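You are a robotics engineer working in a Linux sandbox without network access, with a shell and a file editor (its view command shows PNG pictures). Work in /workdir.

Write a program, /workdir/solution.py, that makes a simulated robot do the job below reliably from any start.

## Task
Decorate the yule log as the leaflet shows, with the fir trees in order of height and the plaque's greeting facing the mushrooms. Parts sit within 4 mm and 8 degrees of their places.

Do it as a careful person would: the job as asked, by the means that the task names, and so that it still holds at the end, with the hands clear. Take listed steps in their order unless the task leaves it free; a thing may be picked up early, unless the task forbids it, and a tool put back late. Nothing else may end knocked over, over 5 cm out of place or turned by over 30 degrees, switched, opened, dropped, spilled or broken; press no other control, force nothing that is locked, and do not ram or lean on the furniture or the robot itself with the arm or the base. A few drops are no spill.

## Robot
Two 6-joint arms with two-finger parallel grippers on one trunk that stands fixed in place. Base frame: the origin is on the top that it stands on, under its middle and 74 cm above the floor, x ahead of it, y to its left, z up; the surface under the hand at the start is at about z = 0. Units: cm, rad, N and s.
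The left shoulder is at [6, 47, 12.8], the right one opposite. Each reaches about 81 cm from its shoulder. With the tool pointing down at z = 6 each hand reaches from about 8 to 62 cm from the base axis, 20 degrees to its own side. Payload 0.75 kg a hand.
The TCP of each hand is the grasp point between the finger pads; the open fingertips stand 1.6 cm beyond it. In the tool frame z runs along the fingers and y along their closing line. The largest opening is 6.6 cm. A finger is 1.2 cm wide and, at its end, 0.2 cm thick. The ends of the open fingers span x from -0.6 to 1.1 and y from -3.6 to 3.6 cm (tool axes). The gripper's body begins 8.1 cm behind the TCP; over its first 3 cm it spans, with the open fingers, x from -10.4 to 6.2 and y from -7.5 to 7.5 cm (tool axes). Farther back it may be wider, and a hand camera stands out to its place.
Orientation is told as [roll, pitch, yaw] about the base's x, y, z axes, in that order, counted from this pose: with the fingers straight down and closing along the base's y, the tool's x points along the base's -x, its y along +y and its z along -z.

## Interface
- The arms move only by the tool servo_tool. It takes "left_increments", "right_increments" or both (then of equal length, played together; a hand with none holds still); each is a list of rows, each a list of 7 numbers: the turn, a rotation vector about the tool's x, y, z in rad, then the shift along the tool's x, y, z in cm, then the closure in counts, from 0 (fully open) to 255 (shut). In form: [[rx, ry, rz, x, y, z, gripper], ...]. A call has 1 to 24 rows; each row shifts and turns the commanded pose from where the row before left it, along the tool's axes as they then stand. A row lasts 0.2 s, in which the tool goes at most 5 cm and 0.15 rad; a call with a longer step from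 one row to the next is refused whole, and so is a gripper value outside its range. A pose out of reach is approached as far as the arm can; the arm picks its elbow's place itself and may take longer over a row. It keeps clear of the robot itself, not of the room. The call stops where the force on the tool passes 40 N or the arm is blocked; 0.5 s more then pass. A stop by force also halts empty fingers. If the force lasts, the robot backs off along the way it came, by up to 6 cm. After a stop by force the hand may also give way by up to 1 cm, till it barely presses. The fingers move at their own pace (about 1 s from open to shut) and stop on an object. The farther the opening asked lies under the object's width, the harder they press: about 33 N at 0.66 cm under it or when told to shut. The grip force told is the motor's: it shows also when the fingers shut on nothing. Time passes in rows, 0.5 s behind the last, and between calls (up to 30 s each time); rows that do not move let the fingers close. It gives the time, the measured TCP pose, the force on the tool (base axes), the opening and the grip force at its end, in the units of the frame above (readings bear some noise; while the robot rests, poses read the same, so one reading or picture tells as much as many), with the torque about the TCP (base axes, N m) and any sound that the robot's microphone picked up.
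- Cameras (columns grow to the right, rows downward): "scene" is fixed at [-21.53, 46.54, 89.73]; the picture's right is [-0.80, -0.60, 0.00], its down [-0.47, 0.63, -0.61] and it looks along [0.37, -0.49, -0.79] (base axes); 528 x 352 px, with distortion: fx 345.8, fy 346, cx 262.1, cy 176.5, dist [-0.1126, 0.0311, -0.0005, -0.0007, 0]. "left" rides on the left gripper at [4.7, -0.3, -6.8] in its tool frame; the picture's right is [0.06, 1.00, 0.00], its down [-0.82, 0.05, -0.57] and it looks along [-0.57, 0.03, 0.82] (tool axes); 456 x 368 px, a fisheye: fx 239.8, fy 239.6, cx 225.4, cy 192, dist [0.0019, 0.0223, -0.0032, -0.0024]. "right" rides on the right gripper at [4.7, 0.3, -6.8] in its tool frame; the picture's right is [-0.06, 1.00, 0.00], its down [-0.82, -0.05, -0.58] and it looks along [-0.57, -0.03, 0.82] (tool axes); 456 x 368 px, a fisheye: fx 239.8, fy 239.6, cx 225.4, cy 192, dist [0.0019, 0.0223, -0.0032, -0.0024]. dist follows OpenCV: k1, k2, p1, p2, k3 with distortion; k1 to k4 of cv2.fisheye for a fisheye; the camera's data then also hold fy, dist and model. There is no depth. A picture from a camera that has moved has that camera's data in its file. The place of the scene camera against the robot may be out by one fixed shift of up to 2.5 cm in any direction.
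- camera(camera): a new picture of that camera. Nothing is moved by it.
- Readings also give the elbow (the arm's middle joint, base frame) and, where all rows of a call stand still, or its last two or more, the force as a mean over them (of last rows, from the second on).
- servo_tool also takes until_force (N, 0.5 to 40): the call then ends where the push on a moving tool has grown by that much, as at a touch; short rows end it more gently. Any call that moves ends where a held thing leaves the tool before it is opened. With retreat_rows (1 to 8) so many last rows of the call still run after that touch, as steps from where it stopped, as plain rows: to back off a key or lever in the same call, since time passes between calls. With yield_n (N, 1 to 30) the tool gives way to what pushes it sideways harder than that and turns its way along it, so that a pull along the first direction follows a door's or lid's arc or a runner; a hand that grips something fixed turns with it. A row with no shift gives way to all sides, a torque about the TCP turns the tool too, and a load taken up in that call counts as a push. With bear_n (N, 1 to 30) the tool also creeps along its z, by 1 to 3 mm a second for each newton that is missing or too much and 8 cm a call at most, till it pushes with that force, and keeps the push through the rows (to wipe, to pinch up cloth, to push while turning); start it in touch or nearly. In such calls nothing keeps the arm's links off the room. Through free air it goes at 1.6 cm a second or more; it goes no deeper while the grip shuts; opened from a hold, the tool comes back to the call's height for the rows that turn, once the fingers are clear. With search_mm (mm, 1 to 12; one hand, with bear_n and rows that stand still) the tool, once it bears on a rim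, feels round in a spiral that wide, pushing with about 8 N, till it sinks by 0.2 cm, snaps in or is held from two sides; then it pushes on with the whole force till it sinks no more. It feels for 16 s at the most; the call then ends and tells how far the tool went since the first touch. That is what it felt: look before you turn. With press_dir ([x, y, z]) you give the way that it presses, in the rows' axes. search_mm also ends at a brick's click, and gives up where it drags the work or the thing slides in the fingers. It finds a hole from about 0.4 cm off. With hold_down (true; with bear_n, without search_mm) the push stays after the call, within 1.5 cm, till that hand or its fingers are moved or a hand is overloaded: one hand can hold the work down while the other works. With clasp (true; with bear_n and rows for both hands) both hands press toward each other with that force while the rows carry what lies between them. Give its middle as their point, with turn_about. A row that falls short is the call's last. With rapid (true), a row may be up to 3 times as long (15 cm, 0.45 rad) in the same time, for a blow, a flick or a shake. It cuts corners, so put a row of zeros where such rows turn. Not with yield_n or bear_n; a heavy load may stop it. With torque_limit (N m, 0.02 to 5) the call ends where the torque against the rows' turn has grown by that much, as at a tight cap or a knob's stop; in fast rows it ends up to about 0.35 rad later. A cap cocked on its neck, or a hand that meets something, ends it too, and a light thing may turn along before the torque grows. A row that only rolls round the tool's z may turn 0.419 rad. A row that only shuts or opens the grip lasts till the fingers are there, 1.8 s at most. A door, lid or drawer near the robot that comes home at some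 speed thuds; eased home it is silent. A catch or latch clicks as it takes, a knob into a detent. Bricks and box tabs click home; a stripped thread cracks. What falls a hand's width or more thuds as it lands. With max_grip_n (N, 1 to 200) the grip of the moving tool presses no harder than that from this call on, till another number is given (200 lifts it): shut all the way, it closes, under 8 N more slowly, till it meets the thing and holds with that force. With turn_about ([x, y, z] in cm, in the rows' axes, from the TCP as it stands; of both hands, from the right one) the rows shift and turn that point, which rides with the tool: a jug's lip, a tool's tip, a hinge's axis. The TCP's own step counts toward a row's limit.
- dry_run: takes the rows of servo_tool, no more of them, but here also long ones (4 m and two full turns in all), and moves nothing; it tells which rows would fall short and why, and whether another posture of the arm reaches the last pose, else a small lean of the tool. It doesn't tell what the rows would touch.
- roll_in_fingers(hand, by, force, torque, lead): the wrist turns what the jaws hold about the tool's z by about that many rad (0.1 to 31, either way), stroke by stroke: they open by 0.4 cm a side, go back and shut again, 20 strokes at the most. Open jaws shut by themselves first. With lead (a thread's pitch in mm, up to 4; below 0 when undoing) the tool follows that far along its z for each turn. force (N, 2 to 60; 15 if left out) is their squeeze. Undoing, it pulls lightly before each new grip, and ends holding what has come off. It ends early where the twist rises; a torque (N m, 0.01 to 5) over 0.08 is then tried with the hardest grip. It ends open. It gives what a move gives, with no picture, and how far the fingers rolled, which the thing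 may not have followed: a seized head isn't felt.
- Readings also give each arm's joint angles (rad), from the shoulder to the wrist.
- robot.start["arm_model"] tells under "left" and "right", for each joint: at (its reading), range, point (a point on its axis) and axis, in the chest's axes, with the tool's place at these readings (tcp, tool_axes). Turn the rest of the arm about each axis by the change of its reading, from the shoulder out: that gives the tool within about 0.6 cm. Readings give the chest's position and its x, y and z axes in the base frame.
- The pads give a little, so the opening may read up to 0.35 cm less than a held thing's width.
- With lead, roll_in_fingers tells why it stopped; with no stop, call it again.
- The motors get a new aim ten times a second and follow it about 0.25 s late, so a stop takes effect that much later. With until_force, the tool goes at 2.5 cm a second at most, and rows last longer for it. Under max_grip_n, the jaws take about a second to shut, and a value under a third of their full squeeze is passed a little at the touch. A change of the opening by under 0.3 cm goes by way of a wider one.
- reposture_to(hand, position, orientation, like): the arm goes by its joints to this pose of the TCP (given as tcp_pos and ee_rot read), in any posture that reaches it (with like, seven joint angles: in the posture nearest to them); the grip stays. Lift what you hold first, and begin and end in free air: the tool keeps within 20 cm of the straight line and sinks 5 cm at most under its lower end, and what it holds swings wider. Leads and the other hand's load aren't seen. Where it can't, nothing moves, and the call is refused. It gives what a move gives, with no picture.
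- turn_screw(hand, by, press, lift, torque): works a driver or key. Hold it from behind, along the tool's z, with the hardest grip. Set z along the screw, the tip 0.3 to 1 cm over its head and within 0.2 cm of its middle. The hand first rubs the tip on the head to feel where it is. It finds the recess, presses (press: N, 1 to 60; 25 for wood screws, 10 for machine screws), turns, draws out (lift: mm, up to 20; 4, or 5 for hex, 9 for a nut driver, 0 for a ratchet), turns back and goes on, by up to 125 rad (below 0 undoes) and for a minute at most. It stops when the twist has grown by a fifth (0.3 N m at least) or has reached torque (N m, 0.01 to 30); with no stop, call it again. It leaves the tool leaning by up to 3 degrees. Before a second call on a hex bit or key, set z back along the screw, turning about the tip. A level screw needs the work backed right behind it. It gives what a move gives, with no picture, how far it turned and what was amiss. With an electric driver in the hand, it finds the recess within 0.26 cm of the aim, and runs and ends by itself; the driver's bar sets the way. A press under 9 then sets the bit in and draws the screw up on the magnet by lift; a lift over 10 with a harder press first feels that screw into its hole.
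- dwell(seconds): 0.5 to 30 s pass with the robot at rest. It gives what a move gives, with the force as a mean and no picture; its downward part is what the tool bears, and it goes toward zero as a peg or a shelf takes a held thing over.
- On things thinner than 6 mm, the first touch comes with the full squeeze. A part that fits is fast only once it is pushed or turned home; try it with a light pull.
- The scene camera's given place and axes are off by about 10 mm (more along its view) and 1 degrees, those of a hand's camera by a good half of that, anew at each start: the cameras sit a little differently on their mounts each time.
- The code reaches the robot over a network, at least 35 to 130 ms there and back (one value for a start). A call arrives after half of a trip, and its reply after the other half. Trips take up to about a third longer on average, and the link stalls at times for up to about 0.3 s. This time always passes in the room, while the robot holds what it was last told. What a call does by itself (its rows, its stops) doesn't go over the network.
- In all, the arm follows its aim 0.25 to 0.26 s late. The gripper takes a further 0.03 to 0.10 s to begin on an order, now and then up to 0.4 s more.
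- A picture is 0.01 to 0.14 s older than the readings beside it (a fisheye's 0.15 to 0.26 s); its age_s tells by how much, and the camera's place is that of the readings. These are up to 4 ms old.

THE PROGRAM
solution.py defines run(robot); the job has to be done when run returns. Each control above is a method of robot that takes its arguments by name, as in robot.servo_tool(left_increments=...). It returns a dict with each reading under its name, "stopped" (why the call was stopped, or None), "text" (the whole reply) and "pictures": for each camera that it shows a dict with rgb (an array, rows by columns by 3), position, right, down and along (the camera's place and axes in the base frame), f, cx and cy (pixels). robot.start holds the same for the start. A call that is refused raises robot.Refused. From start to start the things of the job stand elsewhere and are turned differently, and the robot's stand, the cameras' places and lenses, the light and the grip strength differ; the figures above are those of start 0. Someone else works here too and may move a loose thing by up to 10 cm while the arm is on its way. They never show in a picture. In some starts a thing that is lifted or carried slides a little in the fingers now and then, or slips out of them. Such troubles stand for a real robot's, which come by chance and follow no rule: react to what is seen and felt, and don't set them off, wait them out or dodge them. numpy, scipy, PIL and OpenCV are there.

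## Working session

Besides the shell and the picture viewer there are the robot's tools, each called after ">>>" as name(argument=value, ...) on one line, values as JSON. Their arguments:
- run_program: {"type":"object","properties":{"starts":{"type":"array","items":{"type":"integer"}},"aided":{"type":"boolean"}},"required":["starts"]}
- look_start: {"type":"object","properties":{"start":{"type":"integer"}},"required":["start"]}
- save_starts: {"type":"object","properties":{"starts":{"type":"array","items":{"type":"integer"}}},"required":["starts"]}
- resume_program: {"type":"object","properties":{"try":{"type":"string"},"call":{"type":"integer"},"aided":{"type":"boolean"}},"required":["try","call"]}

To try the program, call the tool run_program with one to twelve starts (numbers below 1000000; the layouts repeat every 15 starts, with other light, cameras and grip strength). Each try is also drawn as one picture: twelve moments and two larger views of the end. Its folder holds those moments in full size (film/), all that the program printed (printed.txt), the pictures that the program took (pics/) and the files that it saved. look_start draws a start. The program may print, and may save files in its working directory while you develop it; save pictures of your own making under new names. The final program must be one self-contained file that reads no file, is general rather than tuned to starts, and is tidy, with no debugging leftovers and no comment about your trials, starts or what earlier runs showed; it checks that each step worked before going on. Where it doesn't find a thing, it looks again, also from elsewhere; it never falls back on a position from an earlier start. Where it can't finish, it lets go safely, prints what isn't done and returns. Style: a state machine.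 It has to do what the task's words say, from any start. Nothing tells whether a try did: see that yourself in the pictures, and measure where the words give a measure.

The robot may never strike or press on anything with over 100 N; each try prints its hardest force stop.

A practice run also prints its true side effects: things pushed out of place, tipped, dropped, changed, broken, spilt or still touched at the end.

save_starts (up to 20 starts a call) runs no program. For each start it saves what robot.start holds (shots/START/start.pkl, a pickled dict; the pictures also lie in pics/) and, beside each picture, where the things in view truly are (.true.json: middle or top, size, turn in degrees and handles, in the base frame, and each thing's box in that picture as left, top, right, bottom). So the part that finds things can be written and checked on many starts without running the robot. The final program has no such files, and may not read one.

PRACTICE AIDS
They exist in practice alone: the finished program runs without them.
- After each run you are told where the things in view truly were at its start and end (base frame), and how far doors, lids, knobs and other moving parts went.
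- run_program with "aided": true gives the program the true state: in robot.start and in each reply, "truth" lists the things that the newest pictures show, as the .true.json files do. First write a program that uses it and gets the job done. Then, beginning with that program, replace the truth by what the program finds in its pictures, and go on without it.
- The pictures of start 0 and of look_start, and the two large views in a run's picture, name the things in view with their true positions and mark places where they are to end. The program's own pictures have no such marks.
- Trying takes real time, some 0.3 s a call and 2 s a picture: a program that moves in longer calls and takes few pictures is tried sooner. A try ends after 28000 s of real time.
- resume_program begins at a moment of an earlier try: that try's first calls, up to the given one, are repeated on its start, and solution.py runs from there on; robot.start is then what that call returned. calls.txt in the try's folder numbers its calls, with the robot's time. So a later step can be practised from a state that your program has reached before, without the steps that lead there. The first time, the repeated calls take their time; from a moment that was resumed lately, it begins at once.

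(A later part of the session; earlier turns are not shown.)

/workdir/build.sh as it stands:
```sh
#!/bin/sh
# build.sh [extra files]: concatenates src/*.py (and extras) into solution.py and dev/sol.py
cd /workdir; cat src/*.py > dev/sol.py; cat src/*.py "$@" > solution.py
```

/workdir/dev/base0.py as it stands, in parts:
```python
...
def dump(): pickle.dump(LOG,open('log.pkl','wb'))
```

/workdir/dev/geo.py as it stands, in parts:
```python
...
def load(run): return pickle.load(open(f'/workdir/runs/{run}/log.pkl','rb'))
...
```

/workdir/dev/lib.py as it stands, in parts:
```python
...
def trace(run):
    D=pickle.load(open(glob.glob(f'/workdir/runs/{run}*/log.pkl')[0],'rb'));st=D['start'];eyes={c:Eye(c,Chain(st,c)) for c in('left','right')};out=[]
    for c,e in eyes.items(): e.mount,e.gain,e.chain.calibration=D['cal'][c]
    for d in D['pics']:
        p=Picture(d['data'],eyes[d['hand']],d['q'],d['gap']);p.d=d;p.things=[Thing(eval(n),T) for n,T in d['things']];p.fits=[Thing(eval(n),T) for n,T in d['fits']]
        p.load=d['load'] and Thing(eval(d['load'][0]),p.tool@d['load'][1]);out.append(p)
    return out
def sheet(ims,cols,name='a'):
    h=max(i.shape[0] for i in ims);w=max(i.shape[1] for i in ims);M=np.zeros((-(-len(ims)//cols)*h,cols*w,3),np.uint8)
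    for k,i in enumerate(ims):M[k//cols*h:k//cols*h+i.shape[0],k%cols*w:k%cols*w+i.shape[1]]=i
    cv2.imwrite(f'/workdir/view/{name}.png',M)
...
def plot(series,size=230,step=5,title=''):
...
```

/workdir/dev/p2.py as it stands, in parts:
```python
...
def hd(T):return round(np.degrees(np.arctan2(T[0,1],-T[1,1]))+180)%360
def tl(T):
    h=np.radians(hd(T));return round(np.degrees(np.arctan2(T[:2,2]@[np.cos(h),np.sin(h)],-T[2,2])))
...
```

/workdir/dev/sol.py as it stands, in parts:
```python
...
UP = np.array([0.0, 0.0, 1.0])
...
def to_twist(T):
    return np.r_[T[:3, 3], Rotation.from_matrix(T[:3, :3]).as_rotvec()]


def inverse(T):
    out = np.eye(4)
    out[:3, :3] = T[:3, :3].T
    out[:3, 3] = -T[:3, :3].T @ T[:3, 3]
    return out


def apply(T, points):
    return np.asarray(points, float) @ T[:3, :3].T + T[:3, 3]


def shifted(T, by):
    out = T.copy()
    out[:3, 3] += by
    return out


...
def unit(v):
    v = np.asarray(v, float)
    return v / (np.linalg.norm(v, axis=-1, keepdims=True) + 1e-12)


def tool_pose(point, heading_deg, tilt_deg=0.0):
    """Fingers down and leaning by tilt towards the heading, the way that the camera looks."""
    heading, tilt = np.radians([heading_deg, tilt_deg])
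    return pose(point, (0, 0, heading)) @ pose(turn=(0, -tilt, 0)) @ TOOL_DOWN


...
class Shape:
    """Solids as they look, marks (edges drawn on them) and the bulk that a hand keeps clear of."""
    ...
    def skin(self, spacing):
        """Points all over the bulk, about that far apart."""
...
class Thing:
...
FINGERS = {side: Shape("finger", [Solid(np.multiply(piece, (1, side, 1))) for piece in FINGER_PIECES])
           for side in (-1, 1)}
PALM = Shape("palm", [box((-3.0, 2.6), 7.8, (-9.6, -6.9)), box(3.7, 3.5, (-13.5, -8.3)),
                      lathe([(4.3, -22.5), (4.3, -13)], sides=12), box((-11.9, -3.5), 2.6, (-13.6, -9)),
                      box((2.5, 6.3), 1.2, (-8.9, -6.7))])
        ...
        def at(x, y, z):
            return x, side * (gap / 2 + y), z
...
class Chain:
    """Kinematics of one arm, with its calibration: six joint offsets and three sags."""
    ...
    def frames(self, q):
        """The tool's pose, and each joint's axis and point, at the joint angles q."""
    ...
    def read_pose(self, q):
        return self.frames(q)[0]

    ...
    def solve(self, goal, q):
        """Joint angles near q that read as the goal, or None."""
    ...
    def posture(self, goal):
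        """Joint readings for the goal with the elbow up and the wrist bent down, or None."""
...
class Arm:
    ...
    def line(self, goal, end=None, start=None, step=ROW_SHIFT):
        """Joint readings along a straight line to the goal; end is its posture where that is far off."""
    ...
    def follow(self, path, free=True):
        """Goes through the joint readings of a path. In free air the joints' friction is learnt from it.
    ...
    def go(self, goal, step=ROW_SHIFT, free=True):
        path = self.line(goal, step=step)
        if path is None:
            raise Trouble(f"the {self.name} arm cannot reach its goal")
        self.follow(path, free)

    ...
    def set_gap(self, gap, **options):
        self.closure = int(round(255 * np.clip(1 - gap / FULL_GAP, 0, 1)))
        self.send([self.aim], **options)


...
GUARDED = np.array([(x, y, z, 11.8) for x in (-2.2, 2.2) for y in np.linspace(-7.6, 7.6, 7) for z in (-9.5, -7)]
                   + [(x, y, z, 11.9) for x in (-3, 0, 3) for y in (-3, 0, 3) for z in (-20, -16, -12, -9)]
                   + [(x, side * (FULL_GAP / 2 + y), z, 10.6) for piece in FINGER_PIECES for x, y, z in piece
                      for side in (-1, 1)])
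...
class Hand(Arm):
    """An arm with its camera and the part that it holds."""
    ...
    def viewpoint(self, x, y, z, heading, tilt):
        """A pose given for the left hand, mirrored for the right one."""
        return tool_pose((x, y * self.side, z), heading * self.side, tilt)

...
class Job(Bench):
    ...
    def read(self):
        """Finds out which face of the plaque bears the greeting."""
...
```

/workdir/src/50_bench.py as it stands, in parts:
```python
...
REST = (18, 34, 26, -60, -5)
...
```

```bash
cd /workdir/dev; cat exp8.py | head -50; cat > t23.py <<'E'
from lib import *
from p2h import *
for s in (34,40,41):
    run=f'016_start{s}';D=pickle.load(open(f'/workdir/runs/{run}/log.pkl','rb'));st=D['start'];ch={c:Chain(st,c) for c in('left','right')}
    for c in ch: ch[c].calibration=D['cal'][c][2]
    lines=open(f'/workdir/runs/{run}/trace.txt').read().split('\n');k=sum(m[7]=='survey' for m in D['moves'])-1
    for l in lines:
        if l.startswith('  move'):k+=1
        if '!!' in l and 'out of' in l:
            name,q0,path,q1,*_=D['moves'][k+1];c=ch[name]
            for q in (path[-1],q1):
                T,_,j=c.frames(q);g=apply(T,GUARDED[:,:3])-c.points[1];g[:,2]=np.maximum(g[:,2],0);m=np.linalg.norm(g,axis=1)-GUARDED[:,3]
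                print(s,name,T[:3,3],'head',hd(T),'tilt',tl(T),'q',q,'margin %.2f'%m.min(),GUARDED[m.argmin()][:3],'wrist',j[4],'elbow',j[2])
print(c.points,c.limits)
E
head -4 p2.py > p2h.py; python t23.py
```

```text
import pickle
def run(robot):
    R=Hand(robot,'right');L=Hand(robot,'left');out=[]
    for h in (L,R):
        h.go(shifted(h.pose,(-7,0,4)));g=h.viewpoint(*REST);h.follow(h.line(g,h.chain.posture(g)))
    g=tool_pose((18,4,16),60,15);R.follow(R.line(g,R.chain.posture(g)))
    def rec(tag,r,pic=False):
        R.take(r);d=None
        if pic: time.sleep(.3);d=robot.camera(camera='right')['pictures']['right']
        out.append((tag,r['time'],R.aim.copy(),R.q.copy(),r['right_joint angles'],r['right_tcp_pos'],r['right_ee_rot'],d))
    def step(aim,tag,n=1,pic=False):
        r=robot.servo_tool(right_increments=R.rows(np.linspace(R.aim,aim,n+1)[1:]));R.aim=aim.copy();rec(tag,r,pic)
    for k in range(6): rec('dwell',robot.dwell(seconds=1),True)
    for k in range(8): step(R.aim,'zero',pic=True)
    for k in range(3): rec('dwell',robot.dwell(seconds=10),True)
    d=R.chain.solve(shifted(R.chain.read_pose(R.aim),(0,0,-.1)),R.aim)-R.aim
    for k in range(24): step(R.aim+d,'down',pic=k>=12)
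    for k in range(4): step(R.aim,'zero',pic=True)
    for k in range(12): step(R.aim+np.array([1e-3,0,0,0,0,0]),'waist',pic=True)
    pickle.dump((robot.start,out),open('log.pkl','wb'))
34 right [1.57 8.12 1.48] head 196 tilt 32 q [ 1.47  1.05  0.66  0.51  1.66 -1.96] margin 36.68 [-2.2  7.6 -7. ] wrist [11.66 11.39 18.4 ] elbow [  8.79 -18.17  22.64]
34 right [1.73 8.23 2.22] head 196 tilt 32 q [ 1.47  1.04  0.65  0.51  1.67 -1.96] margin 36.73 [-2.2  7.6 -7. ] wrist [11.83 11.37 19.16] elbow [  8.87 -18.25  22.86]
40 right [  2.66 -30.42   1.52] head 104 tilt 4 q [ 1.76 -0.37  2.74  0.01  0.71 -0.06] margin 1.28 [  3.   0. -12.] wrist [  3.04 -31.59  21.46] elbow [  6.98 -52.17  42.94]
40 right [  2.66 -30.2    2.14] head 104 tilt 4 q [ 1.76 -0.39  2.72  0.    0.74 -0.05] margin 1.52 [  3.   0. -12.] wrist [  2.93 -31.42  22.08] elbow [  7.11 -52.67  42.85]
40 right [  2.8  -30.4    1.51] head 89 tilt 4 q [ 1.78 -0.37  2.74 -0.03  0.71  0.24] margin 0.94 [  3.  -3. -12.] wrist [  2.72 -31.63  21.46] elbow [  7.08 -52.11  42.95]
40 right [  2.68 -30.19   2.18] head 89 tilt 3 q [ 1.78 -0.38  2.72 -0.02  0.75  0.24] margin 1.21 [  3.  -3. -12.] wrist [  2.66 -31.36  22.13] elbow [  7.18 -52.57  42.86]
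40 right [  2.65 -30.43   1.54] head 104 tilt 4 q [ 1.76 -0.37  2.74  0.01  0.71 -0.07] margin 1.28 [  3.   0. -12.] wrist [  3.04 -31.6   21.48] elbow [  6.99 -52.2   42.94]
40 right [  2.58 -30.43   2.3 ] head 104 tilt 4 q [ 1.77 -0.4   2.73  0.    0.75 -0.05] margin 1.29 [  3.   0. -12.] wrist [  2.9  -31.7   22.24] elbow [  7.24 -53.17  42.74]
40 right [  2.8  -30.43   1.51] head 89 tilt 4 q [ 1.78 -0.37  2.74 -0.03  0.71  0.25] margin 0.89 [  3.  -3. -12.] wrist [  2.71 -31.65  21.46] elbow [  7.09 -52.13  42.94]
40 right [  2.72 -30.32   2.4 ] head 89 tilt 4 q [ 1.78 -0.41  2.72 -0.02  0.76  0.25] margin 0.96 [  3.  -3. -12.] wrist [  2.7  -31.71  22.33] elbow [  7.33 -53.22  42.73]
41 right [ -0.49 -34.34   4.  ] head 249 tilt 36 q [ 1.66 -0.05  2.5   0.28  1.29 -2.85] margin 0.03 [-3.   6.2 -4.5] wrist [  3.87 -23.44  20.16] elbow [  5.63 -42.7   43.09]
41 right [ -0.56 -33.99   6.73] head 249 tilt 35 q [ 1.66 -0.15  2.46  0.28  1.39 -2.82] margin 0.29 [-3.   6.2 -4.5] wrist [  3.86 -23.42  23.1 ] elbow [  5.88 -45.45  43.35]
41 right [ -0.46 -34.25   6.9 ] head 249 tilt 36 q [ 1.66 -0.14  2.46  0.27  1.41 -2.82] margin 0.14 [-3.   6.2 -4.5] wrist [  3.96 -23.33  23.04] elbow [  5.87 -45.33  43.35]
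41 right [  0.66 -32.94   8.03] head 237 tilt 34 q [ 1.6  -0.17  2.42  0.25  1.44 -2.61] margin 0.49 [-3.   6.2 -4.5] wrist [  5.25 -22.77  24.6 ] elbow [  5.99 -46.15  43.38]
41 right [ -0.71 -35.33   3.58] head 338 tilt 34 q [ 2.39 -0.06  2.51 -0.21  1.27  2.89] margin 0.07 [-0.18 -3.5   1.62] wrist [-11.1  -31.1   20.11] elbow [  3.01 -44.2   43.11]
41 right [ -0.85 -35.02   6.57] head 339 tilt 34 q [ 2.39 -0.15  2.46 -0.21  1.39  2.84] margin 0.36 [-0.18 -3.5   1.62] wrist [-11.17 -30.9   23.18] elbow [  5.02 -46.07  43.36]
[[  6.02 -47.     8.  ]
 [  6.02 -47.    12.8 ]
 [  1.73 -47.01  43.09]
 [ 20.7  -46.96  49.42]
 [ 30.18 -46.93  52.59]
 [ 30.12 -46.96  42.11]] [[-3.05  3.05]
 [-1.82  1.22]
 [ 0.03  3.11]
 [-3.05  3.05]
 [-1.83  2.2 ]
 [-3.05  3.05]]
```

```bash
cd /workdir; cat > dev/exp9.py <<'E'

import pickle,re,time
def run(robot):
    R=Hand(robot,'right');L=Hand(robot,'left');out=[];rng=np.random.default_rng(int(abs(robot.start['right_tcp_pos'][0])*1000))
    for h in (L,R):
        h.go(shifted(h.pose,(-7,0,4)));g=h.viewpoint(*REST);h.follow(h.line(g,h.chain.posture(g)))
    g=tool_pose((20,-20,20),60,0);R.follow(R.line(g,R.chain.posture(g)));t0=time.time();c=R.chain
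    for gap in (6.6,4.3,2.8):
      R.set_gap(gap);R.follow([R.q])
      for n in range(330):
        while True:
            head,tilt=rng.uniform(0,360),rng.uniform(-25,55);a=rng.uniform(0,2*np.pi)
            if rng.random()<.7:
                a=rng.uniform(-.3,2.5);way=np.array([np.cos(a),np.sin(a),0]);z=rng.uniform(1.2,9)
                if rng.random()<.5: A=np.array([6,-47,z])+way*27;B=A-way*20
                else: B=np.array([6,-47,-1])+way*rng.uniform(11,19);A=B+UP*16+way*3
                kind='base'
            else:
                a=rng.uniform(-2,2);way=np.array([np.cos(a),np.sin(a),0]);A=way*19+UP*rng.uniform(1.2,12);B=A-way*17;kind='mast'
            TA,TB=tool_pose(A,head,tilt),tool_pose(B,head,tilt);qa=c.posture(TA)
            if qa is not None: break
        P=[c.read_pose(R.aim+(qa-R.aim)*k/6) for k in range(7)]+[TB]
        rows=[[*map(float,s[3:]),*map(float,s[:3]),R.closure] for s in (to_twist(inverse(a)@b) for a,b in zip(P,P[1:]))]
        try: t=robot.dry_run(right_increments=rows)['text']
        except robot.Refused as e: t='REF '+str(e)
        out.append((kind,gap,TA,TB,qa,t))
    print(out[0][-1][:400],time.time()-t0)
    pickle.dump((robot.start,out),open('log.pkl','wb'))
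E
./build.sh dev/exp9.py
```

```text
(no output)
```

>>> run_program(starts=[0,1], aided=true)

```text
start 0: the program ran to its end; ended at 140 s after 1001 calls; force stops 0; side effects: none; picture: runs/017_start0/film.png
truly, at the start (base frame, cm): chocolate end plate middle [20.1, 35.7, 4.6], turned -55.0 degrees; chocolate end plate middle [23.2, 31.1, 4.6], turned -55.0 degrees; greeting plaque middle [26.4, 26.6, 2.7], turned 35.0 degrees; tall fir tree middle [26.6, -35.3, 4.8], turned 81.0 degrees; medium fir tree middle [25.6, -41.9, 4.3], turned 81.0 degrees; small fir tree middle [27.6, -28.8, 3.9], turned 81.0 degrees; mushroom stem middle [0.4, 20.5, 1.7], turned 91.0 degrees; mushroom cap middle [3.6, -23.5, 0.9], turned 105.0 degrees; mushroom stem middle [11.6, 25.3, 1.7], turned 114.0 degrees; mushroom cap middle [16.9, -22.5, 0.9], turned 101.0 degrees; mushroom stem middle [2.6, 16.5, 1.7], turned 102.0 degrees; mushroom cap middle [2.9, -34.5, 0.9], turned 72.0 degrees; yule log leaflet middle [34.6, -2.1, 14.5], turned -90.0 degrees; yule log middle [16.5, -2.2, 3.8], turned -90.0 degrees; tree block middle [26.6, -35.3, 1.5], turned -99.0 degrees; chocolate rack middle [23.2, 31.1, 0.9], turned -55.0 degrees
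truly, at the end (base frame, cm): chocolate end plate middle [20.1, 35.7, 4.6], turned -55.0 degrees; chocolate end plate middle [23.2, 31.1, 4.6], turned -55.0 degrees; greeting plaque middle [26.4, 26.6, 2.7], turned 35.0 degrees; tall fir tree middle [26.6, -35.3, 4.8], turned 81.0 degrees; medium fir tree middle [25.6, -41.9, 4.3], turned 81.0 degrees; small fir tree middle [27.6, -28.8, 3.9], turned 81.0 degrees; mushroom stem middle [0.4, 20.5, 1.7], turned 91.0 degrees; mushroom cap middle [3.6, -23.5, 0.9], turned 105.0 degrees; mushroom stem middle [11.6, 25.3, 1.7], turned 114.0 degrees; mushroom cap middle [16.9, -22.5, 0.9], turned 101.0 degrees; mushroom stem middle [2.6, 16.5, 1.7], turned 102.0 degrees; mushroom cap middle [2.9, -34.5, 0.9], turned 72.0 degrees; tree block middle [26.6, -35.3, 1.5], turned -99.0 degrees; yule log middle [16.5, -2.2, 3.8], turned -90.0 degrees; yule log leaflet middle [34.6, -2.1, 14.5], turned -90.0 degrees; chocolate rack middle [23.2, 31.1, 0.9], turned -55.0 degrees
every row is in reach 246.82721948623657

start 1: the program ran to its end; ended at 93 s after 1001 calls; force stops 0; side effects: none; picture: runs/017_start1/film.png
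truly, at the start (base frame, cm): chocolate end plate middle [27.1, 35.0, 4.6], turned -76.0 degrees; chocolate end plate middle [28.5, 29.7, 4.6], turned -76.0 degrees; greeting plaque middle [29.8, 24.3, 2.7], turned 14.0 degrees; tall fir tree middle [28.0, -36.1, 4.8], turned 114.0 degrees; medium fir tree middle [30.7, -42.1, 4.3], turned 114.0 degrees; small fir tree middle [25.3, -30.1, 3.9], turned 114.0 degrees; mushroom stem middle [18.8, 32.4, 1.7], turned 119.0 degrees; mushroom cap middle [22.5, -22.3, 0.9], turned 91.0 degrees; mushroom stem middle [0.7, 27.3, 1.7], turned 123.0 degrees; mushroom cap middle [10.8, -23.7, 0.9], turned 91.0 degrees; mushroom stem middle [16.9, 19.1, 1.7], turned 90.0 degrees; mushroom cap middle [11.2, -32.2, 0.9], turned 112.0 degrees; yule log leaflet middle [35.2, -2.6, 14.5], turned -90.0 degrees; yule log middle [16.5, -2.2, 3.8], turned -90.0 degrees; chocolate rack middle [28.5, 29.7, 0.9], turned -76.0 degrees; tree block middle [28.0, -36.1, 1.5], turned -66.0 degrees
truly, at the end (base frame, cm): chocolate end plate middle [27.1, 35.0, 4.6], turned -76.0 degrees; chocolate end plate middle [28.5, 29.7, 4.6], turned -76.0 degrees; greeting plaque middle [29.8, 24.3, 2.7], turned 14.0 degrees; tall fir tree middle [28.0, -36.1, 4.8], turned 114.0 degrees; medium fir tree middle [30.7, -42.1, 4.3], turned 114.0 degrees; small fir tree middle [25.3, -30.1, 3.9], turned 114.0 degrees; mushroom stem middle [18.8, 32.4, 1.7], turned 119.0 degrees; mushroom cap middle [22.5, -22.3, 0.9], turned 91.0 degrees; mushroom stem middle [0.7, 27.3, 1.7], turned 123.0 degrees; mushroom cap middle [10.8, -23.7, 0.9], turned 91.0 degrees; mushroom stem middle [16.9, 19.1, 1.7], turned 90.0 degrees; mushroom cap middle [11.2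, -32.2, 0.9], turned 112.0 degrees; yule log leaflet middle [35.2, -2.6, 14.5], turned -90.0 degrees; yule log middle [16.5, -2.2, 3.8], turned -90.0 degrees; tree block middle [28.0, -36.1, 1.5], turned -66.0 degrees; chocolate rack middle [28.5, 29.7, 0.9], turned -76.0 degrees
right hand would fall short: row 7 (row 7: the arm would meet the robot's body; short by 9.5 cm and 0.0 rad; no clear posture reaches the last pose from here) 240.26509499549866
```

```bash
cd /workdir/dev; cat > s1.py <<'E'
from lib import *
import re,collections
rows=[];cnt=collections.Counter()
for s in (0,1):
    st,out=pickle.load(open(f'/workdir/runs/017_start{s}/log.pkl','rb'));c=Chain(st,'right')
    for kind,gap,TA,TB,qa,t in out:
        cnt[re.sub(r'[0-9.]+','N',t)[:110]]+=1
        m=re.match(r"right hand would fall short: row 7 \(row 7: the arm would meet the robot's body; short by ([0-9.]+) cm and ([0-9.]+) rad",t)
        L=np.linalg.norm(TA[:3,3]-TB[:3,3])
        if m and float(m[2])<.03 and float(m[1])<L-1:
            q=qa
            for u in np.linspace(0,1-float(m[1])/L,8):
                q=q if q is None else c.solve(shifted(TA,u*(TB-TA)[:3,3]),q)
            if q is not None: rows.append((kind,gap,q,unit((TB-TA)[:3,3])))
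for k,v in cnt.most_common(6):print(v,k)
pickle.dump((st,rows),open('self2.pkl','wb'));print(len(rows))
D=[]
for kind,gap,q,way in rows:
    T,_,j=c.frames(q);g=apply(T,GUARDED[:,:3])-c.points[1];g[:,2]=np.maximum(g[:,2],0);m=np.linalg.norm(g,axis=1)-GUARDED[:,3]
    D.append((kind=='mast',gap,m[:28].min(),m[28:64].min(),m[64:].min(),q[2],q[4]))
D=np.array(D);B=D[D[:,0]==0]
for gap in (6.6,4.3,2.8):
    b=B[B[:,1]==gap];w=b[:,2:5].argmin(1);print(gap,[(k,(w==k).sum(),np.percentile(b[w==k,2+k],[5,25,50,75,95])) for k in range(3) if (w==k).any()])
far=B[B[:,2:5].min(1)>.7];print(len(far),far[:25,1:])
E
python s1.py
```

```text
1783 right hand would fall short: row N (row N: the arm would meet the robot's body; short by N cm and N rad; no cl
176 every row is in reach
11 right hand would fall short: row N, N (row N: the arm would meet the robot's body; short by N cm and N rad; no
6 right hand would fall short: row N (row N: joint N at its end (N is at the shoulder); short by N cm and N rad;
3 right hand would fall short: row N (row N: the arm would meet the robot's body; short by N cm and N rad; anoth
1 right hand would fall short: row N, N, N (row N: the arm would meet the robot's body; short by N cm and N rad;
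1778
6.6 [(0, np.int64(299), array([-5.37, -3.71, -2.65, -1.58, -0.31])), (1, np.int64(91), array([-5.85, -3.5 , -1.68, -0.48,  1.58])), (2, np.int64(63), array([-1.29, -0.48,  0.13,  0.54,  1.16]))]
4.3 [(0, np.int64(320), array([-5.9 , -4.17, -3.03, -1.65, -0.33])), (1, np.int64(87), array([-5.51, -4.17, -2.18, -0.86,  1.5 ])), (2, np.int64(49), array([-1.16, -0.51, -0.11,  0.31,  0.71]))]
2.8 [(0, np.int64(319), array([-6.4 , -4.94, -4.01, -2.39, -0.74])), (1, np.int64(91), array([-6.08, -3.  , -1.11, -0.01,  1.46])), (2, np.int64(54), array([-1.96, -0.96, -0.4 ,  0.22,  1.14]))]
66 [[ 6.6   1.6   2.52  1.16  2.55  1.07]
 [ 6.6   2.07  1.18  2.65  2.71  0.77]
 [ 6.6   3.71  3.85  3.51  2.48  1.2 ]
 [ 6.6   2.35  6.86  4.85  2.55  0.75]
 [ 6.6   1.83  5.45  3.27  2.44  1.1 ]
 [ 6.6   6.4  10.94  8.88  2.36  1.07]
 [ 6.6   2.05  2.66  0.95  2.48  1.42]
 [ 6.6   6.56  4.45  8.01  2.67  0.48]
 [ 6.6   0.72  3.88  0.75  2.47  1.23]
 [ 6.6   1.26  2.17  0.71  2.52  1.21]
 [ 6.6   2.12  5.22  2.02  2.38  1.39]
 [ 6.6   5.34  8.97  6.01  2.28  1.33]
 [ 6.6   3.37  4.66  1.06  2.38  1.52]
 [ 6.6   4.36  5.14  1.33  2.38  1.46]
 [ 6.6   2.13  1.    3.4   2.74  0.67]
 [ 4.3   3.47  2.62  4.23  2.7   0.68]
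 [ 4.3   2.43  1.51  3.31  2.72  0.72]
 [ 4.3   5.33  3.44  7.37  2.69  0.42]
 [ 4.3   7.73  5.24  9.42  2.65  0.43]
 [ 4.3   7.52 10.23  5.25  2.18  1.5 ]
 [ 4.3   1.61  5.95  4.41  2.58  0.89]
 [ 4.3   2.84  1.06  4.65  2.77  0.57]
 [ 4.3   1.12  0.84  1.37  2.64  0.99]
 [ 2.8   3.74  3.12  3.86  2.64  0.75]
 [ 2.8   2.99  1.98  4.94  2.7   0.72]]
```

```bash
cd /workdir/dev; cat > s1.py <<'E'
from lib import *
import re,collections
rows=[]
for s in (0,1):
    st,out=pickle.load(open(f'/workdir/runs/017_start{s}/log.pkl','rb'));c=Chain(st,'right')
    for kind,gap,TA,TB,qa,t in out:
        m=re.match(r"right hand would fall short: row 7 \(row 7: the arm would meet the robot's body; short by ([0-9.]+) cm and ([0-9.]+) rad",t)
        if m or t.startswith('every'): rows.append((kind,gap,TA,TB,qa,float(m[1]) if m else 0,float(m[2]) if m else 0))
pickle.dump((st,rows),open('self2.pkl','wb'))
def marg(T):
    g=apply(T,GUARDED[:,:3])-c.points[1];g[:,2]=np.maximum(g[:,2],0);return (np.linalg.norm(g,axis=1)-GUARDED[:,3]).min()
S=[]
for kind,gap,TA,TB,qa,sh,rad in rows:
    if kind=='base':
        L=np.linalg.norm((TA-TB)[:3,3]);us=np.linspace(0,L,80);ms=np.array([marg(shifted(TA,u/L*(TB-TA)[:3,3])) for u in us])
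        S.append((L>19,sh,-ms[-1],L-us[np.argmax(ms<0)] if (ms<0).any() else 0,rad))
S=np.array(S);ims=[]
for k in (1,0):
    s=S[S[:,0]==k]
    ims+=[plot([(s[:,1],s[:,2],(200,0,0),0)],330,2,'short vs penetration '+str(k)),plot([(s[:,1],s[:,3],(0,0,200),0)],330,2,'short vs along line')]
sheet(ims,4);print(np.percentile(S[:,4],[50,90,99]))
E
python s1.py
```

```text
[0. 0. 0.]
```

View /workdir/view/a.png

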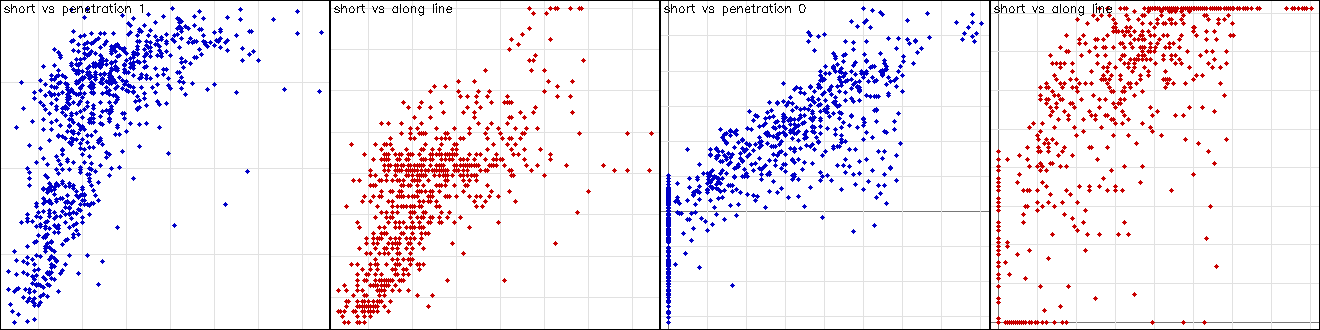

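```bash
cd /workdir; cat > dev/exp9.py <<'E'

import pickle,re,time
def run(robot):
    R=Hand(robot,'right');L=Hand(robot,'left');out=[];rng=np.random.default_rng(int(abs(robot.start['right_tcp_pos'][0])*1000))
    for h in (L,R):
        h.go(shifted(h.pose,(-7,0,4)));g=h.viewpoint(*REST);h.follow(h.line(g,h.chain.posture(g)))
    g=tool_pose((20,-20,20),60,0);R.follow(R.line(g,R.chain.posture(g)));t0=time.time();c=R.chain
    def first(Ts,qa):
        P=[c.read_pose(R.aim+(qa-R.aim)*k/5) for k in range(6)]+Ts
        rows=[[*map(float,s[3:]),*map(float,s[:3]),R.closure] for s in (to_twist(inverse(a)@b) for a,b in zip(P,P[1:]))]
        t=robot.dry_run(right_increments=rows)['text'];m=re.match(r"right hand would fall short: rows? (\d+).*would meet",t)
        return int(m[1])-6 if m else None
    for gap in (6.6,4.3,2.8):
      R.set_gap(gap);R.follow([R.q])
      for n in range(220):
        while True:
            head,tilt=rng.uniform(0,360),rng.uniform(-25,55)
            if rng.random()<.7:
                a=rng.uniform(-.3,2.5);way=np.array([np.cos(a),np.sin(a),0]);A=np.array([6,-47,rng.uniform(1.2,9 if n%3 else 18)])+way*27;kind='base'
            else:
                a=rng.uniform(-2,2);way=np.array([np.cos(a),np.sin(a),0]);A=way*20+UP*rng.uniform(1.2,12);kind='mast'
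            TA=tool_pose(A,head,tilt);qa=c.posture(TA)
            if qa is not None: break
        k=first([shifted(TA,-way*1.1*(i+1)) for i in range(18)],qa)
        if k is None or k<0: continue
        k2=first([shifted(TA,-way*(1.1*k+0.1*i)) for i in range(13)],qa)
        if k2 is None or k2<0: continue
        out.append((kind,gap,TA,way,qa,1.1*k+.1*k2-.05))
    print(len(out),time.time()-t0)
    pickle.dump((robot.start,out),open('log.pkl','wb'))
E
./build.sh dev/exp9.py
```

```text
(no output)
```

>>> run_program(starts=[0,1], aided=true)

```text
start 0: the program ran to its end; ended at 172 s after 1279 calls; force stops 0; side effects: none; picture: runs/018_start0/film.png
truly, at the start (base frame, cm): chocolate end plate middle [20.1, 35.7, 4.6], turned -55.0 degrees; chocolate end plate middle [23.2, 31.1, 4.6], turned -55.0 degrees; greeting plaque middle [26.4, 26.6, 2.7], turned 35.0 degrees; tall fir tree middle [26.6, -35.3, 4.8], turned 81.0 degrees; medium fir tree middle [25.6, -41.9, 4.3], turned 81.0 degrees; small fir tree middle [27.6, -28.8, 3.9], turned 81.0 degrees; mushroom stem middle [0.4, 20.5, 1.7], turned 91.0 degrees; mushroom cap middle [3.6, -23.5, 0.9], turned 105.0 degrees; mushroom stem middle [11.6, 25.3, 1.7], turned 114.0 degrees; mushroom cap middle [16.9, -22.5, 0.9], turned 101.0 degrees; mushroom stem middle [2.6, 16.5, 1.7], turned 102.0 degrees; mushroom cap middle [2.9, -34.5, 0.9], turned 72.0 degrees; yule log leaflet middle [34.6, -2.1, 14.5], turned -90.0 degrees; yule log middle [16.5, -2.2, 3.8], turned -90.0 degrees; tree block middle [26.6, -35.3, 1.5], turned -99.0 degrees; chocolate rack middle [23.2, 31.1, 0.9], turned -55.0 degrees
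truly, at the end (base frame, cm): chocolate end plate middle [20.1, 35.7, 4.6], turned -55.0 degrees; chocolate end plate middle [23.2, 31.1, 4.6], turned -55.0 degrees; greeting plaque middle [26.4, 26.6, 2.7], turned 35.0 degrees; tall fir tree middle [26.6, -35.3, 4.8], turned 81.0 degrees; medium fir tree middle [25.6, -41.9, 4.3], turned 81.0 degrees; small fir tree middle [27.6, -28.8, 3.9], turned 81.0 degrees; mushroom stem middle [0.4, 20.5, 1.7], turned 91.0 degrees; mushroom cap middle [3.6, -23.5, 0.9], turned 105.0 degrees; mushroom stem middle [11.6, 25.3, 1.7], turned 114.0 degrees; mushroom cap middle [16.9, -22.5, 0.9], turned 101.0 degrees; mushroom stem middle [2.6, 16.5, 1.7], turned 102.0 degrees; mushroom cap middle [2.9, -34.5, 0.9], turned 72.0 degrees; tree block middle [26.6, -35.3, 1.5], turned -99.0 degrees; yule log leaflet middle [34.6, -2.1, 14.5], turned -90.0 degrees; yule log middle [16.5, -2.2, 3.8], turned -90.0 degrees; chocolate rack middle [23.2, 31.1, 0.9], turned -55.0 degrees
595 361.55988669395447

start 1: the program ran to its end; ended at 111 s after 1282 calls; force stops 0; side effects: none; picture: runs/018_start1/film.png
truly, at the start (base frame, cm): chocolate end plate middle [27.1, 35.0, 4.6], turned -76.0 degrees; chocolate end plate middle [28.5, 29.7, 4.6], turned -76.0 degrees; greeting plaque middle [29.8, 24.3, 2.7], turned 14.0 degrees; tall fir tree middle [28.0, -36.1, 4.8], turned 114.0 degrees; medium fir tree middle [30.7, -42.1, 4.3], turned 114.0 degrees; small fir tree middle [25.3, -30.1, 3.9], turned 114.0 degrees; mushroom stem middle [18.8, 32.4, 1.7], turned 119.0 degrees; mushroom cap middle [22.5, -22.3, 0.9], turned 91.0 degrees; mushroom stem middle [0.7, 27.3, 1.7], turned 123.0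 degrees; mushroom cap middle [10.8, -23.7, 0.9], turned 91.0 degrees; mushroom stem middle [16.9, 19.1, 1.7], turned 90.0 degrees; mushroom cap middle [11.2, -32.2, 0.9], turned 112.0 degrees; yule log leaflet middle [35.2, -2.6, 14.5], turned -90.0 degrees; yule log middle [16.5, -2.2, 3.8], turned -90.0 degrees; chocolate rack middle [28.5, 29.7, 0.9], turned -76.0 degrees; tree block middle [28.0, -36.1, 1.5], turned -66.0 degrees
truly, at the end (base frame, cm): chocolate end plate middle [27.1, 35.0, 4.6], turned -76.0 degrees; chocolate end plate middle [28.5, 29.7, 4.6], turned -76.0 degrees; greeting plaque middle [29.8, 24.3, 2.7], turned 14.0 degrees; tall fir tree middle [28.0, -36.1, 4.8], turned 114.0 degrees; medium fir tree middle [30.7, -42.1, 4.3], turned 114.0 degrees; small fir tree middle [25.3, -30.1, 3.9], turned 114.0 degrees; mushroom stem middle [18.8, 32.4, 1.7], turned 119.0 degrees; mushroom cap middle [22.5, -22.3, 0.9], turned 91.0 degrees; mushroom stem middle [0.7, 27.3, 1.7], turned 123.0 degrees; mushroom cap middle [10.8, -23.7, 0.9], turned 91.0 degrees; mushroom stem middle [16.9, 19.1, 1.7], turned 90.0 degrees; mushroom cap middle [11.2, -32.2, 0.9], turned 112.0 degrees; yule log leaflet middle [35.2, -2.6, 14.5], turned -90.0 degrees; yule log middle [16.5, -2.2, 3.8], turned -90.0 degrees; tree block middle [28.0, -36.1, 1.5], turned -66.0 degrees; chocolate rack middle [28.5, 29.7, 0.9], turned -76.0 degrees
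608 324.98058581352234
```

```bash
cd /workdir/dev; cat > s1.py <<'E'
from lib import *
rows=[]
for s in (0,1):
    st,out=pickle.load(open(f'/workdir/runs/018_start{s}/log.pkl','rb'));c=Chain(st,'right')
    for kind,gap,TA,way,q,d in out:
        for u in np.linspace(0,d,8): q=q if q is None else c.solve(shifted(TA,-way*u),q)
        if q is not None: rows.append((kind,gap,q,way))
pickle.dump((st,rows),open('self2.pkl','wb'));print(len(rows))
D=[]
for kind,gap,q,way in rows:
    T,_,j=c.frames(q);g=apply(T,GUARDED[:,:3])-c.points[1];g[:,2]=np.maximum(g[:,2],0);m=np.linalg.norm(g,axis=1)-GUARDED[:,3]
    D.append((kind=='mast',gap,m[:28].min(),m[28:64].min(),m[64:].min(),q[2],q[4]))
D=np.array(D);B=D[D[:,0]==0]
for gap in (6.6,4.3,2.8):
    b=B[B[:,1]==gap];w=b[:,2:5].argmin(1);print(gap,[(k,int((w==k).sum()),np.percentile(b[w==k,2+k],[5,25,50,75,95])) for k in range(3) if (w==k).any()])
far=B[B[:,2:5].min(1)>.7];print(len(far),far[:12,1:])
E
python s1.py
```

```text
1203
6.6 [(0, 166, array([-4.82, -3.24, -2.45, -1.68, -0.35])), (1, 69, array([-5.97, -3.84, -2.32, -1.06,  1.59])), (2, 63, array([-6.85, -3.75, -0.17,  0.25,  0.65]))]
4.3 [(0, 181, array([-6.22, -4.31, -3.3 , -1.87, -0.32])), (1, 46, array([-6.56, -4.28, -2.32, -1.16,  0.09])), (2, 77, array([-6.56, -4.4 , -0.91, -0.1 ,  0.66]))]
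2.8 [(0, 187, array([-6.28, -5.07, -4.25, -2.48, -1.1 ])), (1, 49, array([-6.4 , -4.04, -2.21, -1.01,  0.17])), (2, 68, array([-7.2 , -3.72, -1.42, -0.71,  0.21]))]
29 [[6.6  7.39 4.2  9.22 2.69 0.35]
 [6.6  1.61 1.74 3.89 2.72 0.61]
 [6.6  5.01 9.08 5.72 2.27 1.46]
 [6.6  5.35 6.3  2.99 2.33 1.52]
 [6.6  4.07 1.61 6.41 2.76 0.47]
 [6.6  2.35 1.55 2.88 2.64 0.94]
 [6.6  4.77 9.2  7.1  2.4  1.  ]
 [6.6  2.82 1.24 4.57 2.77 0.59]
 [6.6  5.73 3.96 7.22 2.67 0.48]
 [4.3  4.9  1.85 7.65 2.74 0.35]
 [4.3  1.05 0.98 0.78 2.63 1.01]
 [4.3  2.11 6.48 2.84 2.36 1.5 ]]
```

```bash
cd /workdir/dev; cat > s2.py <<'E'
from lib import *
from p2h import hd,tl
st,rows=pickle.load(open('self2.pkl','rb'));c=Chain(st,'right');S=[]
for kind,gap,q,way in rows:
    T,_,j=c.frames(q);o=np.array([6,-47]) if kind=='base' else np.zeros(2);v=o-T[:2,3]
    rel=(hd(T)-np.degrees(np.arctan2(v[1],v[0]))+180)%360-180
    S.append((kind=='mast',gap,np.linalg.norm(v),rel,tl(T),T[2,3],np.degrees(np.arctan2(way[1],way[0])),q[2]))
S=np.array(S);ims=[]
for m in (0,1):
  for lo,hi in((-25,-8),(-8,8),(8,30),(30,56)):
    s=S[(S[:,0]==m)&(S[:,4]>lo)&(S[:,4]<=hi)&(S[:,5]<9)]
    ims.append(plot([(s[s[:,1]==g,2]*np.cos(np.radians(s[s[:,1]==g,3])),s[s[:,1]==g,2]*np.sin(np.radians(s[s[:,1]==g,3])),col,0) for g,col in((6.6,(0,0,220)),(4.3,(0,160,0)),(2.8,(220,0,0)))],330,5,f'{m} tilt {lo}..{hi}'))
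sheet(ims,4)
E
python s2.py
```

```text
(no output)
```

View /workdir/view/a.png

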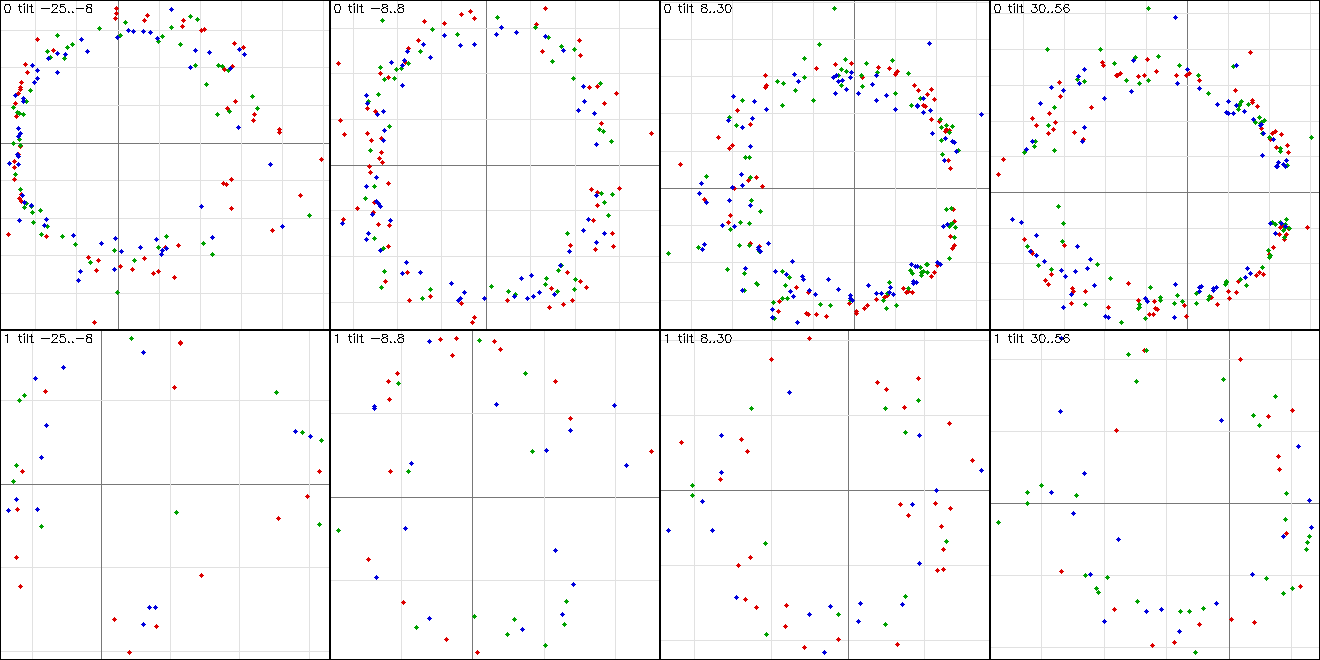

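```bash
cd /workdir/dev; cat > s3.py <<'E'
from lib import *
from p2h import hd,tl
st,rows=pickle.load(open('self2.pkl','rb'));c=Chain(st,'right');ims=[]
parts={n:Shape('x',[s]).skin(.6) for n,s in zip(('bar','body','wrist','d405','stalk'),PALM.solids)};F=FINGERS[1].skin(.4)
def pts(gap,names): 
    f=F+(0,gap/2,0);return np.vstack([f,f*(1,-1,1)]+[parts[n] for n in names])
for kind,o in (('base',np.array([6.02,-47])),('mast',np.zeros(2))):
  R=[r for r in rows if r[0]==kind]
  for names in (('bar','body','wrist'),('bar','body','wrist','d405','stalk')):
    zs=np.arange(0,30,1.);M=[]
    for _,gap,q,way in R:
        P=apply(c.read_pose(q),pts(gap,names));r=np.linalg.norm(P[:,:2]-o,axis=1);k=np.clip(P[:,2].astype(int),0,29);m=np.full(30,30.);np.minimum.at(m,k,r);M.append(m)
    M=np.array(M);print(kind,names[-1],len(R));print(' p1 ',np.percentile(M,1,axis=0).round(1)[:26]);print(' p10',np.percentile(M,10,axis=0).round(1)[:26])
    if kind=='base' and len(names)==3:
        az=np.array([np.degrees(np.arctan2(r[3][1],r[3][0])) for r in R])
        for lo,hi in((0,3),(3,6),(6,9),(9,14)): ims.append(plot([(az/10,np.minimum(M[:,lo:hi].min(1),15),(0,0,200),0)],330,2,f'z {lo}-{hi}: r vs azimuth/10 min %.1f'%M[:,lo:hi].min()))
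sheet(ims,4)
E
python s3.py
```

```text
base wrist 906
 p1  [10.8 10.6 10.4 10.4 10.3 10.   9.8  8.9  7.8  6.3  5.9  5.1  4.5  3.7  3.4  2.9  2.4  1.7  1.5  1.2  0.8  0.5  0.5  0.4  0.5  0.8]
 p10 [15.2 13.1 12.  11.5 11.1 10.8 10.5 10.1  9.5  8.6  7.8  7.2  6.5  6.1  5.5  5.2  5.1  4.9  4.9  5.2  5.2  5.4  5.6  5.7  5.7  5.8]
base stalk 906
 p1  [10.8 10.6 10.4 10.4 10.3 10.   9.7  8.8  6.9  6.   5.3  4.3  3.   2.3  2.   1.8  1.5  1.3  1.2  1.2  0.8  0.5  0.3  0.4  0.4  0.8]
 p10 [15.2 13.1 12.  11.4 11.1 10.8 10.4 10.   9.2  8.2  7.2  6.5  5.9  5.3  4.9  4.5  4.2  4.2  4.2  4.3  4.5  5.   5.1  5.4  5.5  5.5]
mast wrist 297
 p1  [5.4 5.1 5.1 4.7 4.  3.2 2.9 2.6 1.9 1.1 0.8 0.5 0.4 0.1 0.1 0.1 0.1 0.1 0.1 0.1 0.1 0.1 0.1 0.1 0.1 0.2]
 p10 [30.   6.5  5.6  5.3  4.7  4.   3.4  3.1  2.6  2.2  1.8  1.4  1.   0.7  0.5  0.4  0.4  0.4  0.3  0.5  0.7  1.   1.2  1.1  1.1  1.4]
mast stalk 297
 p1  [5.4 5.  5.1 4.7 3.7 3.2 2.9 2.4 1.3 0.7 0.5 0.3 0.3 0.1 0.1 0.1 0.1 0.1 0.1 0.1 0.1 0.1 0.1 0.1 0.1 0.1]
 p10 [30.   6.5  5.6  5.2  4.7  3.9  3.4  3.   2.5  2.   1.5  1.2  0.8  0.5  0.4  0.3  0.3  0.3  0.2  0.3  0.5  0.8  0.8  0.7  0.7  0.9]
```

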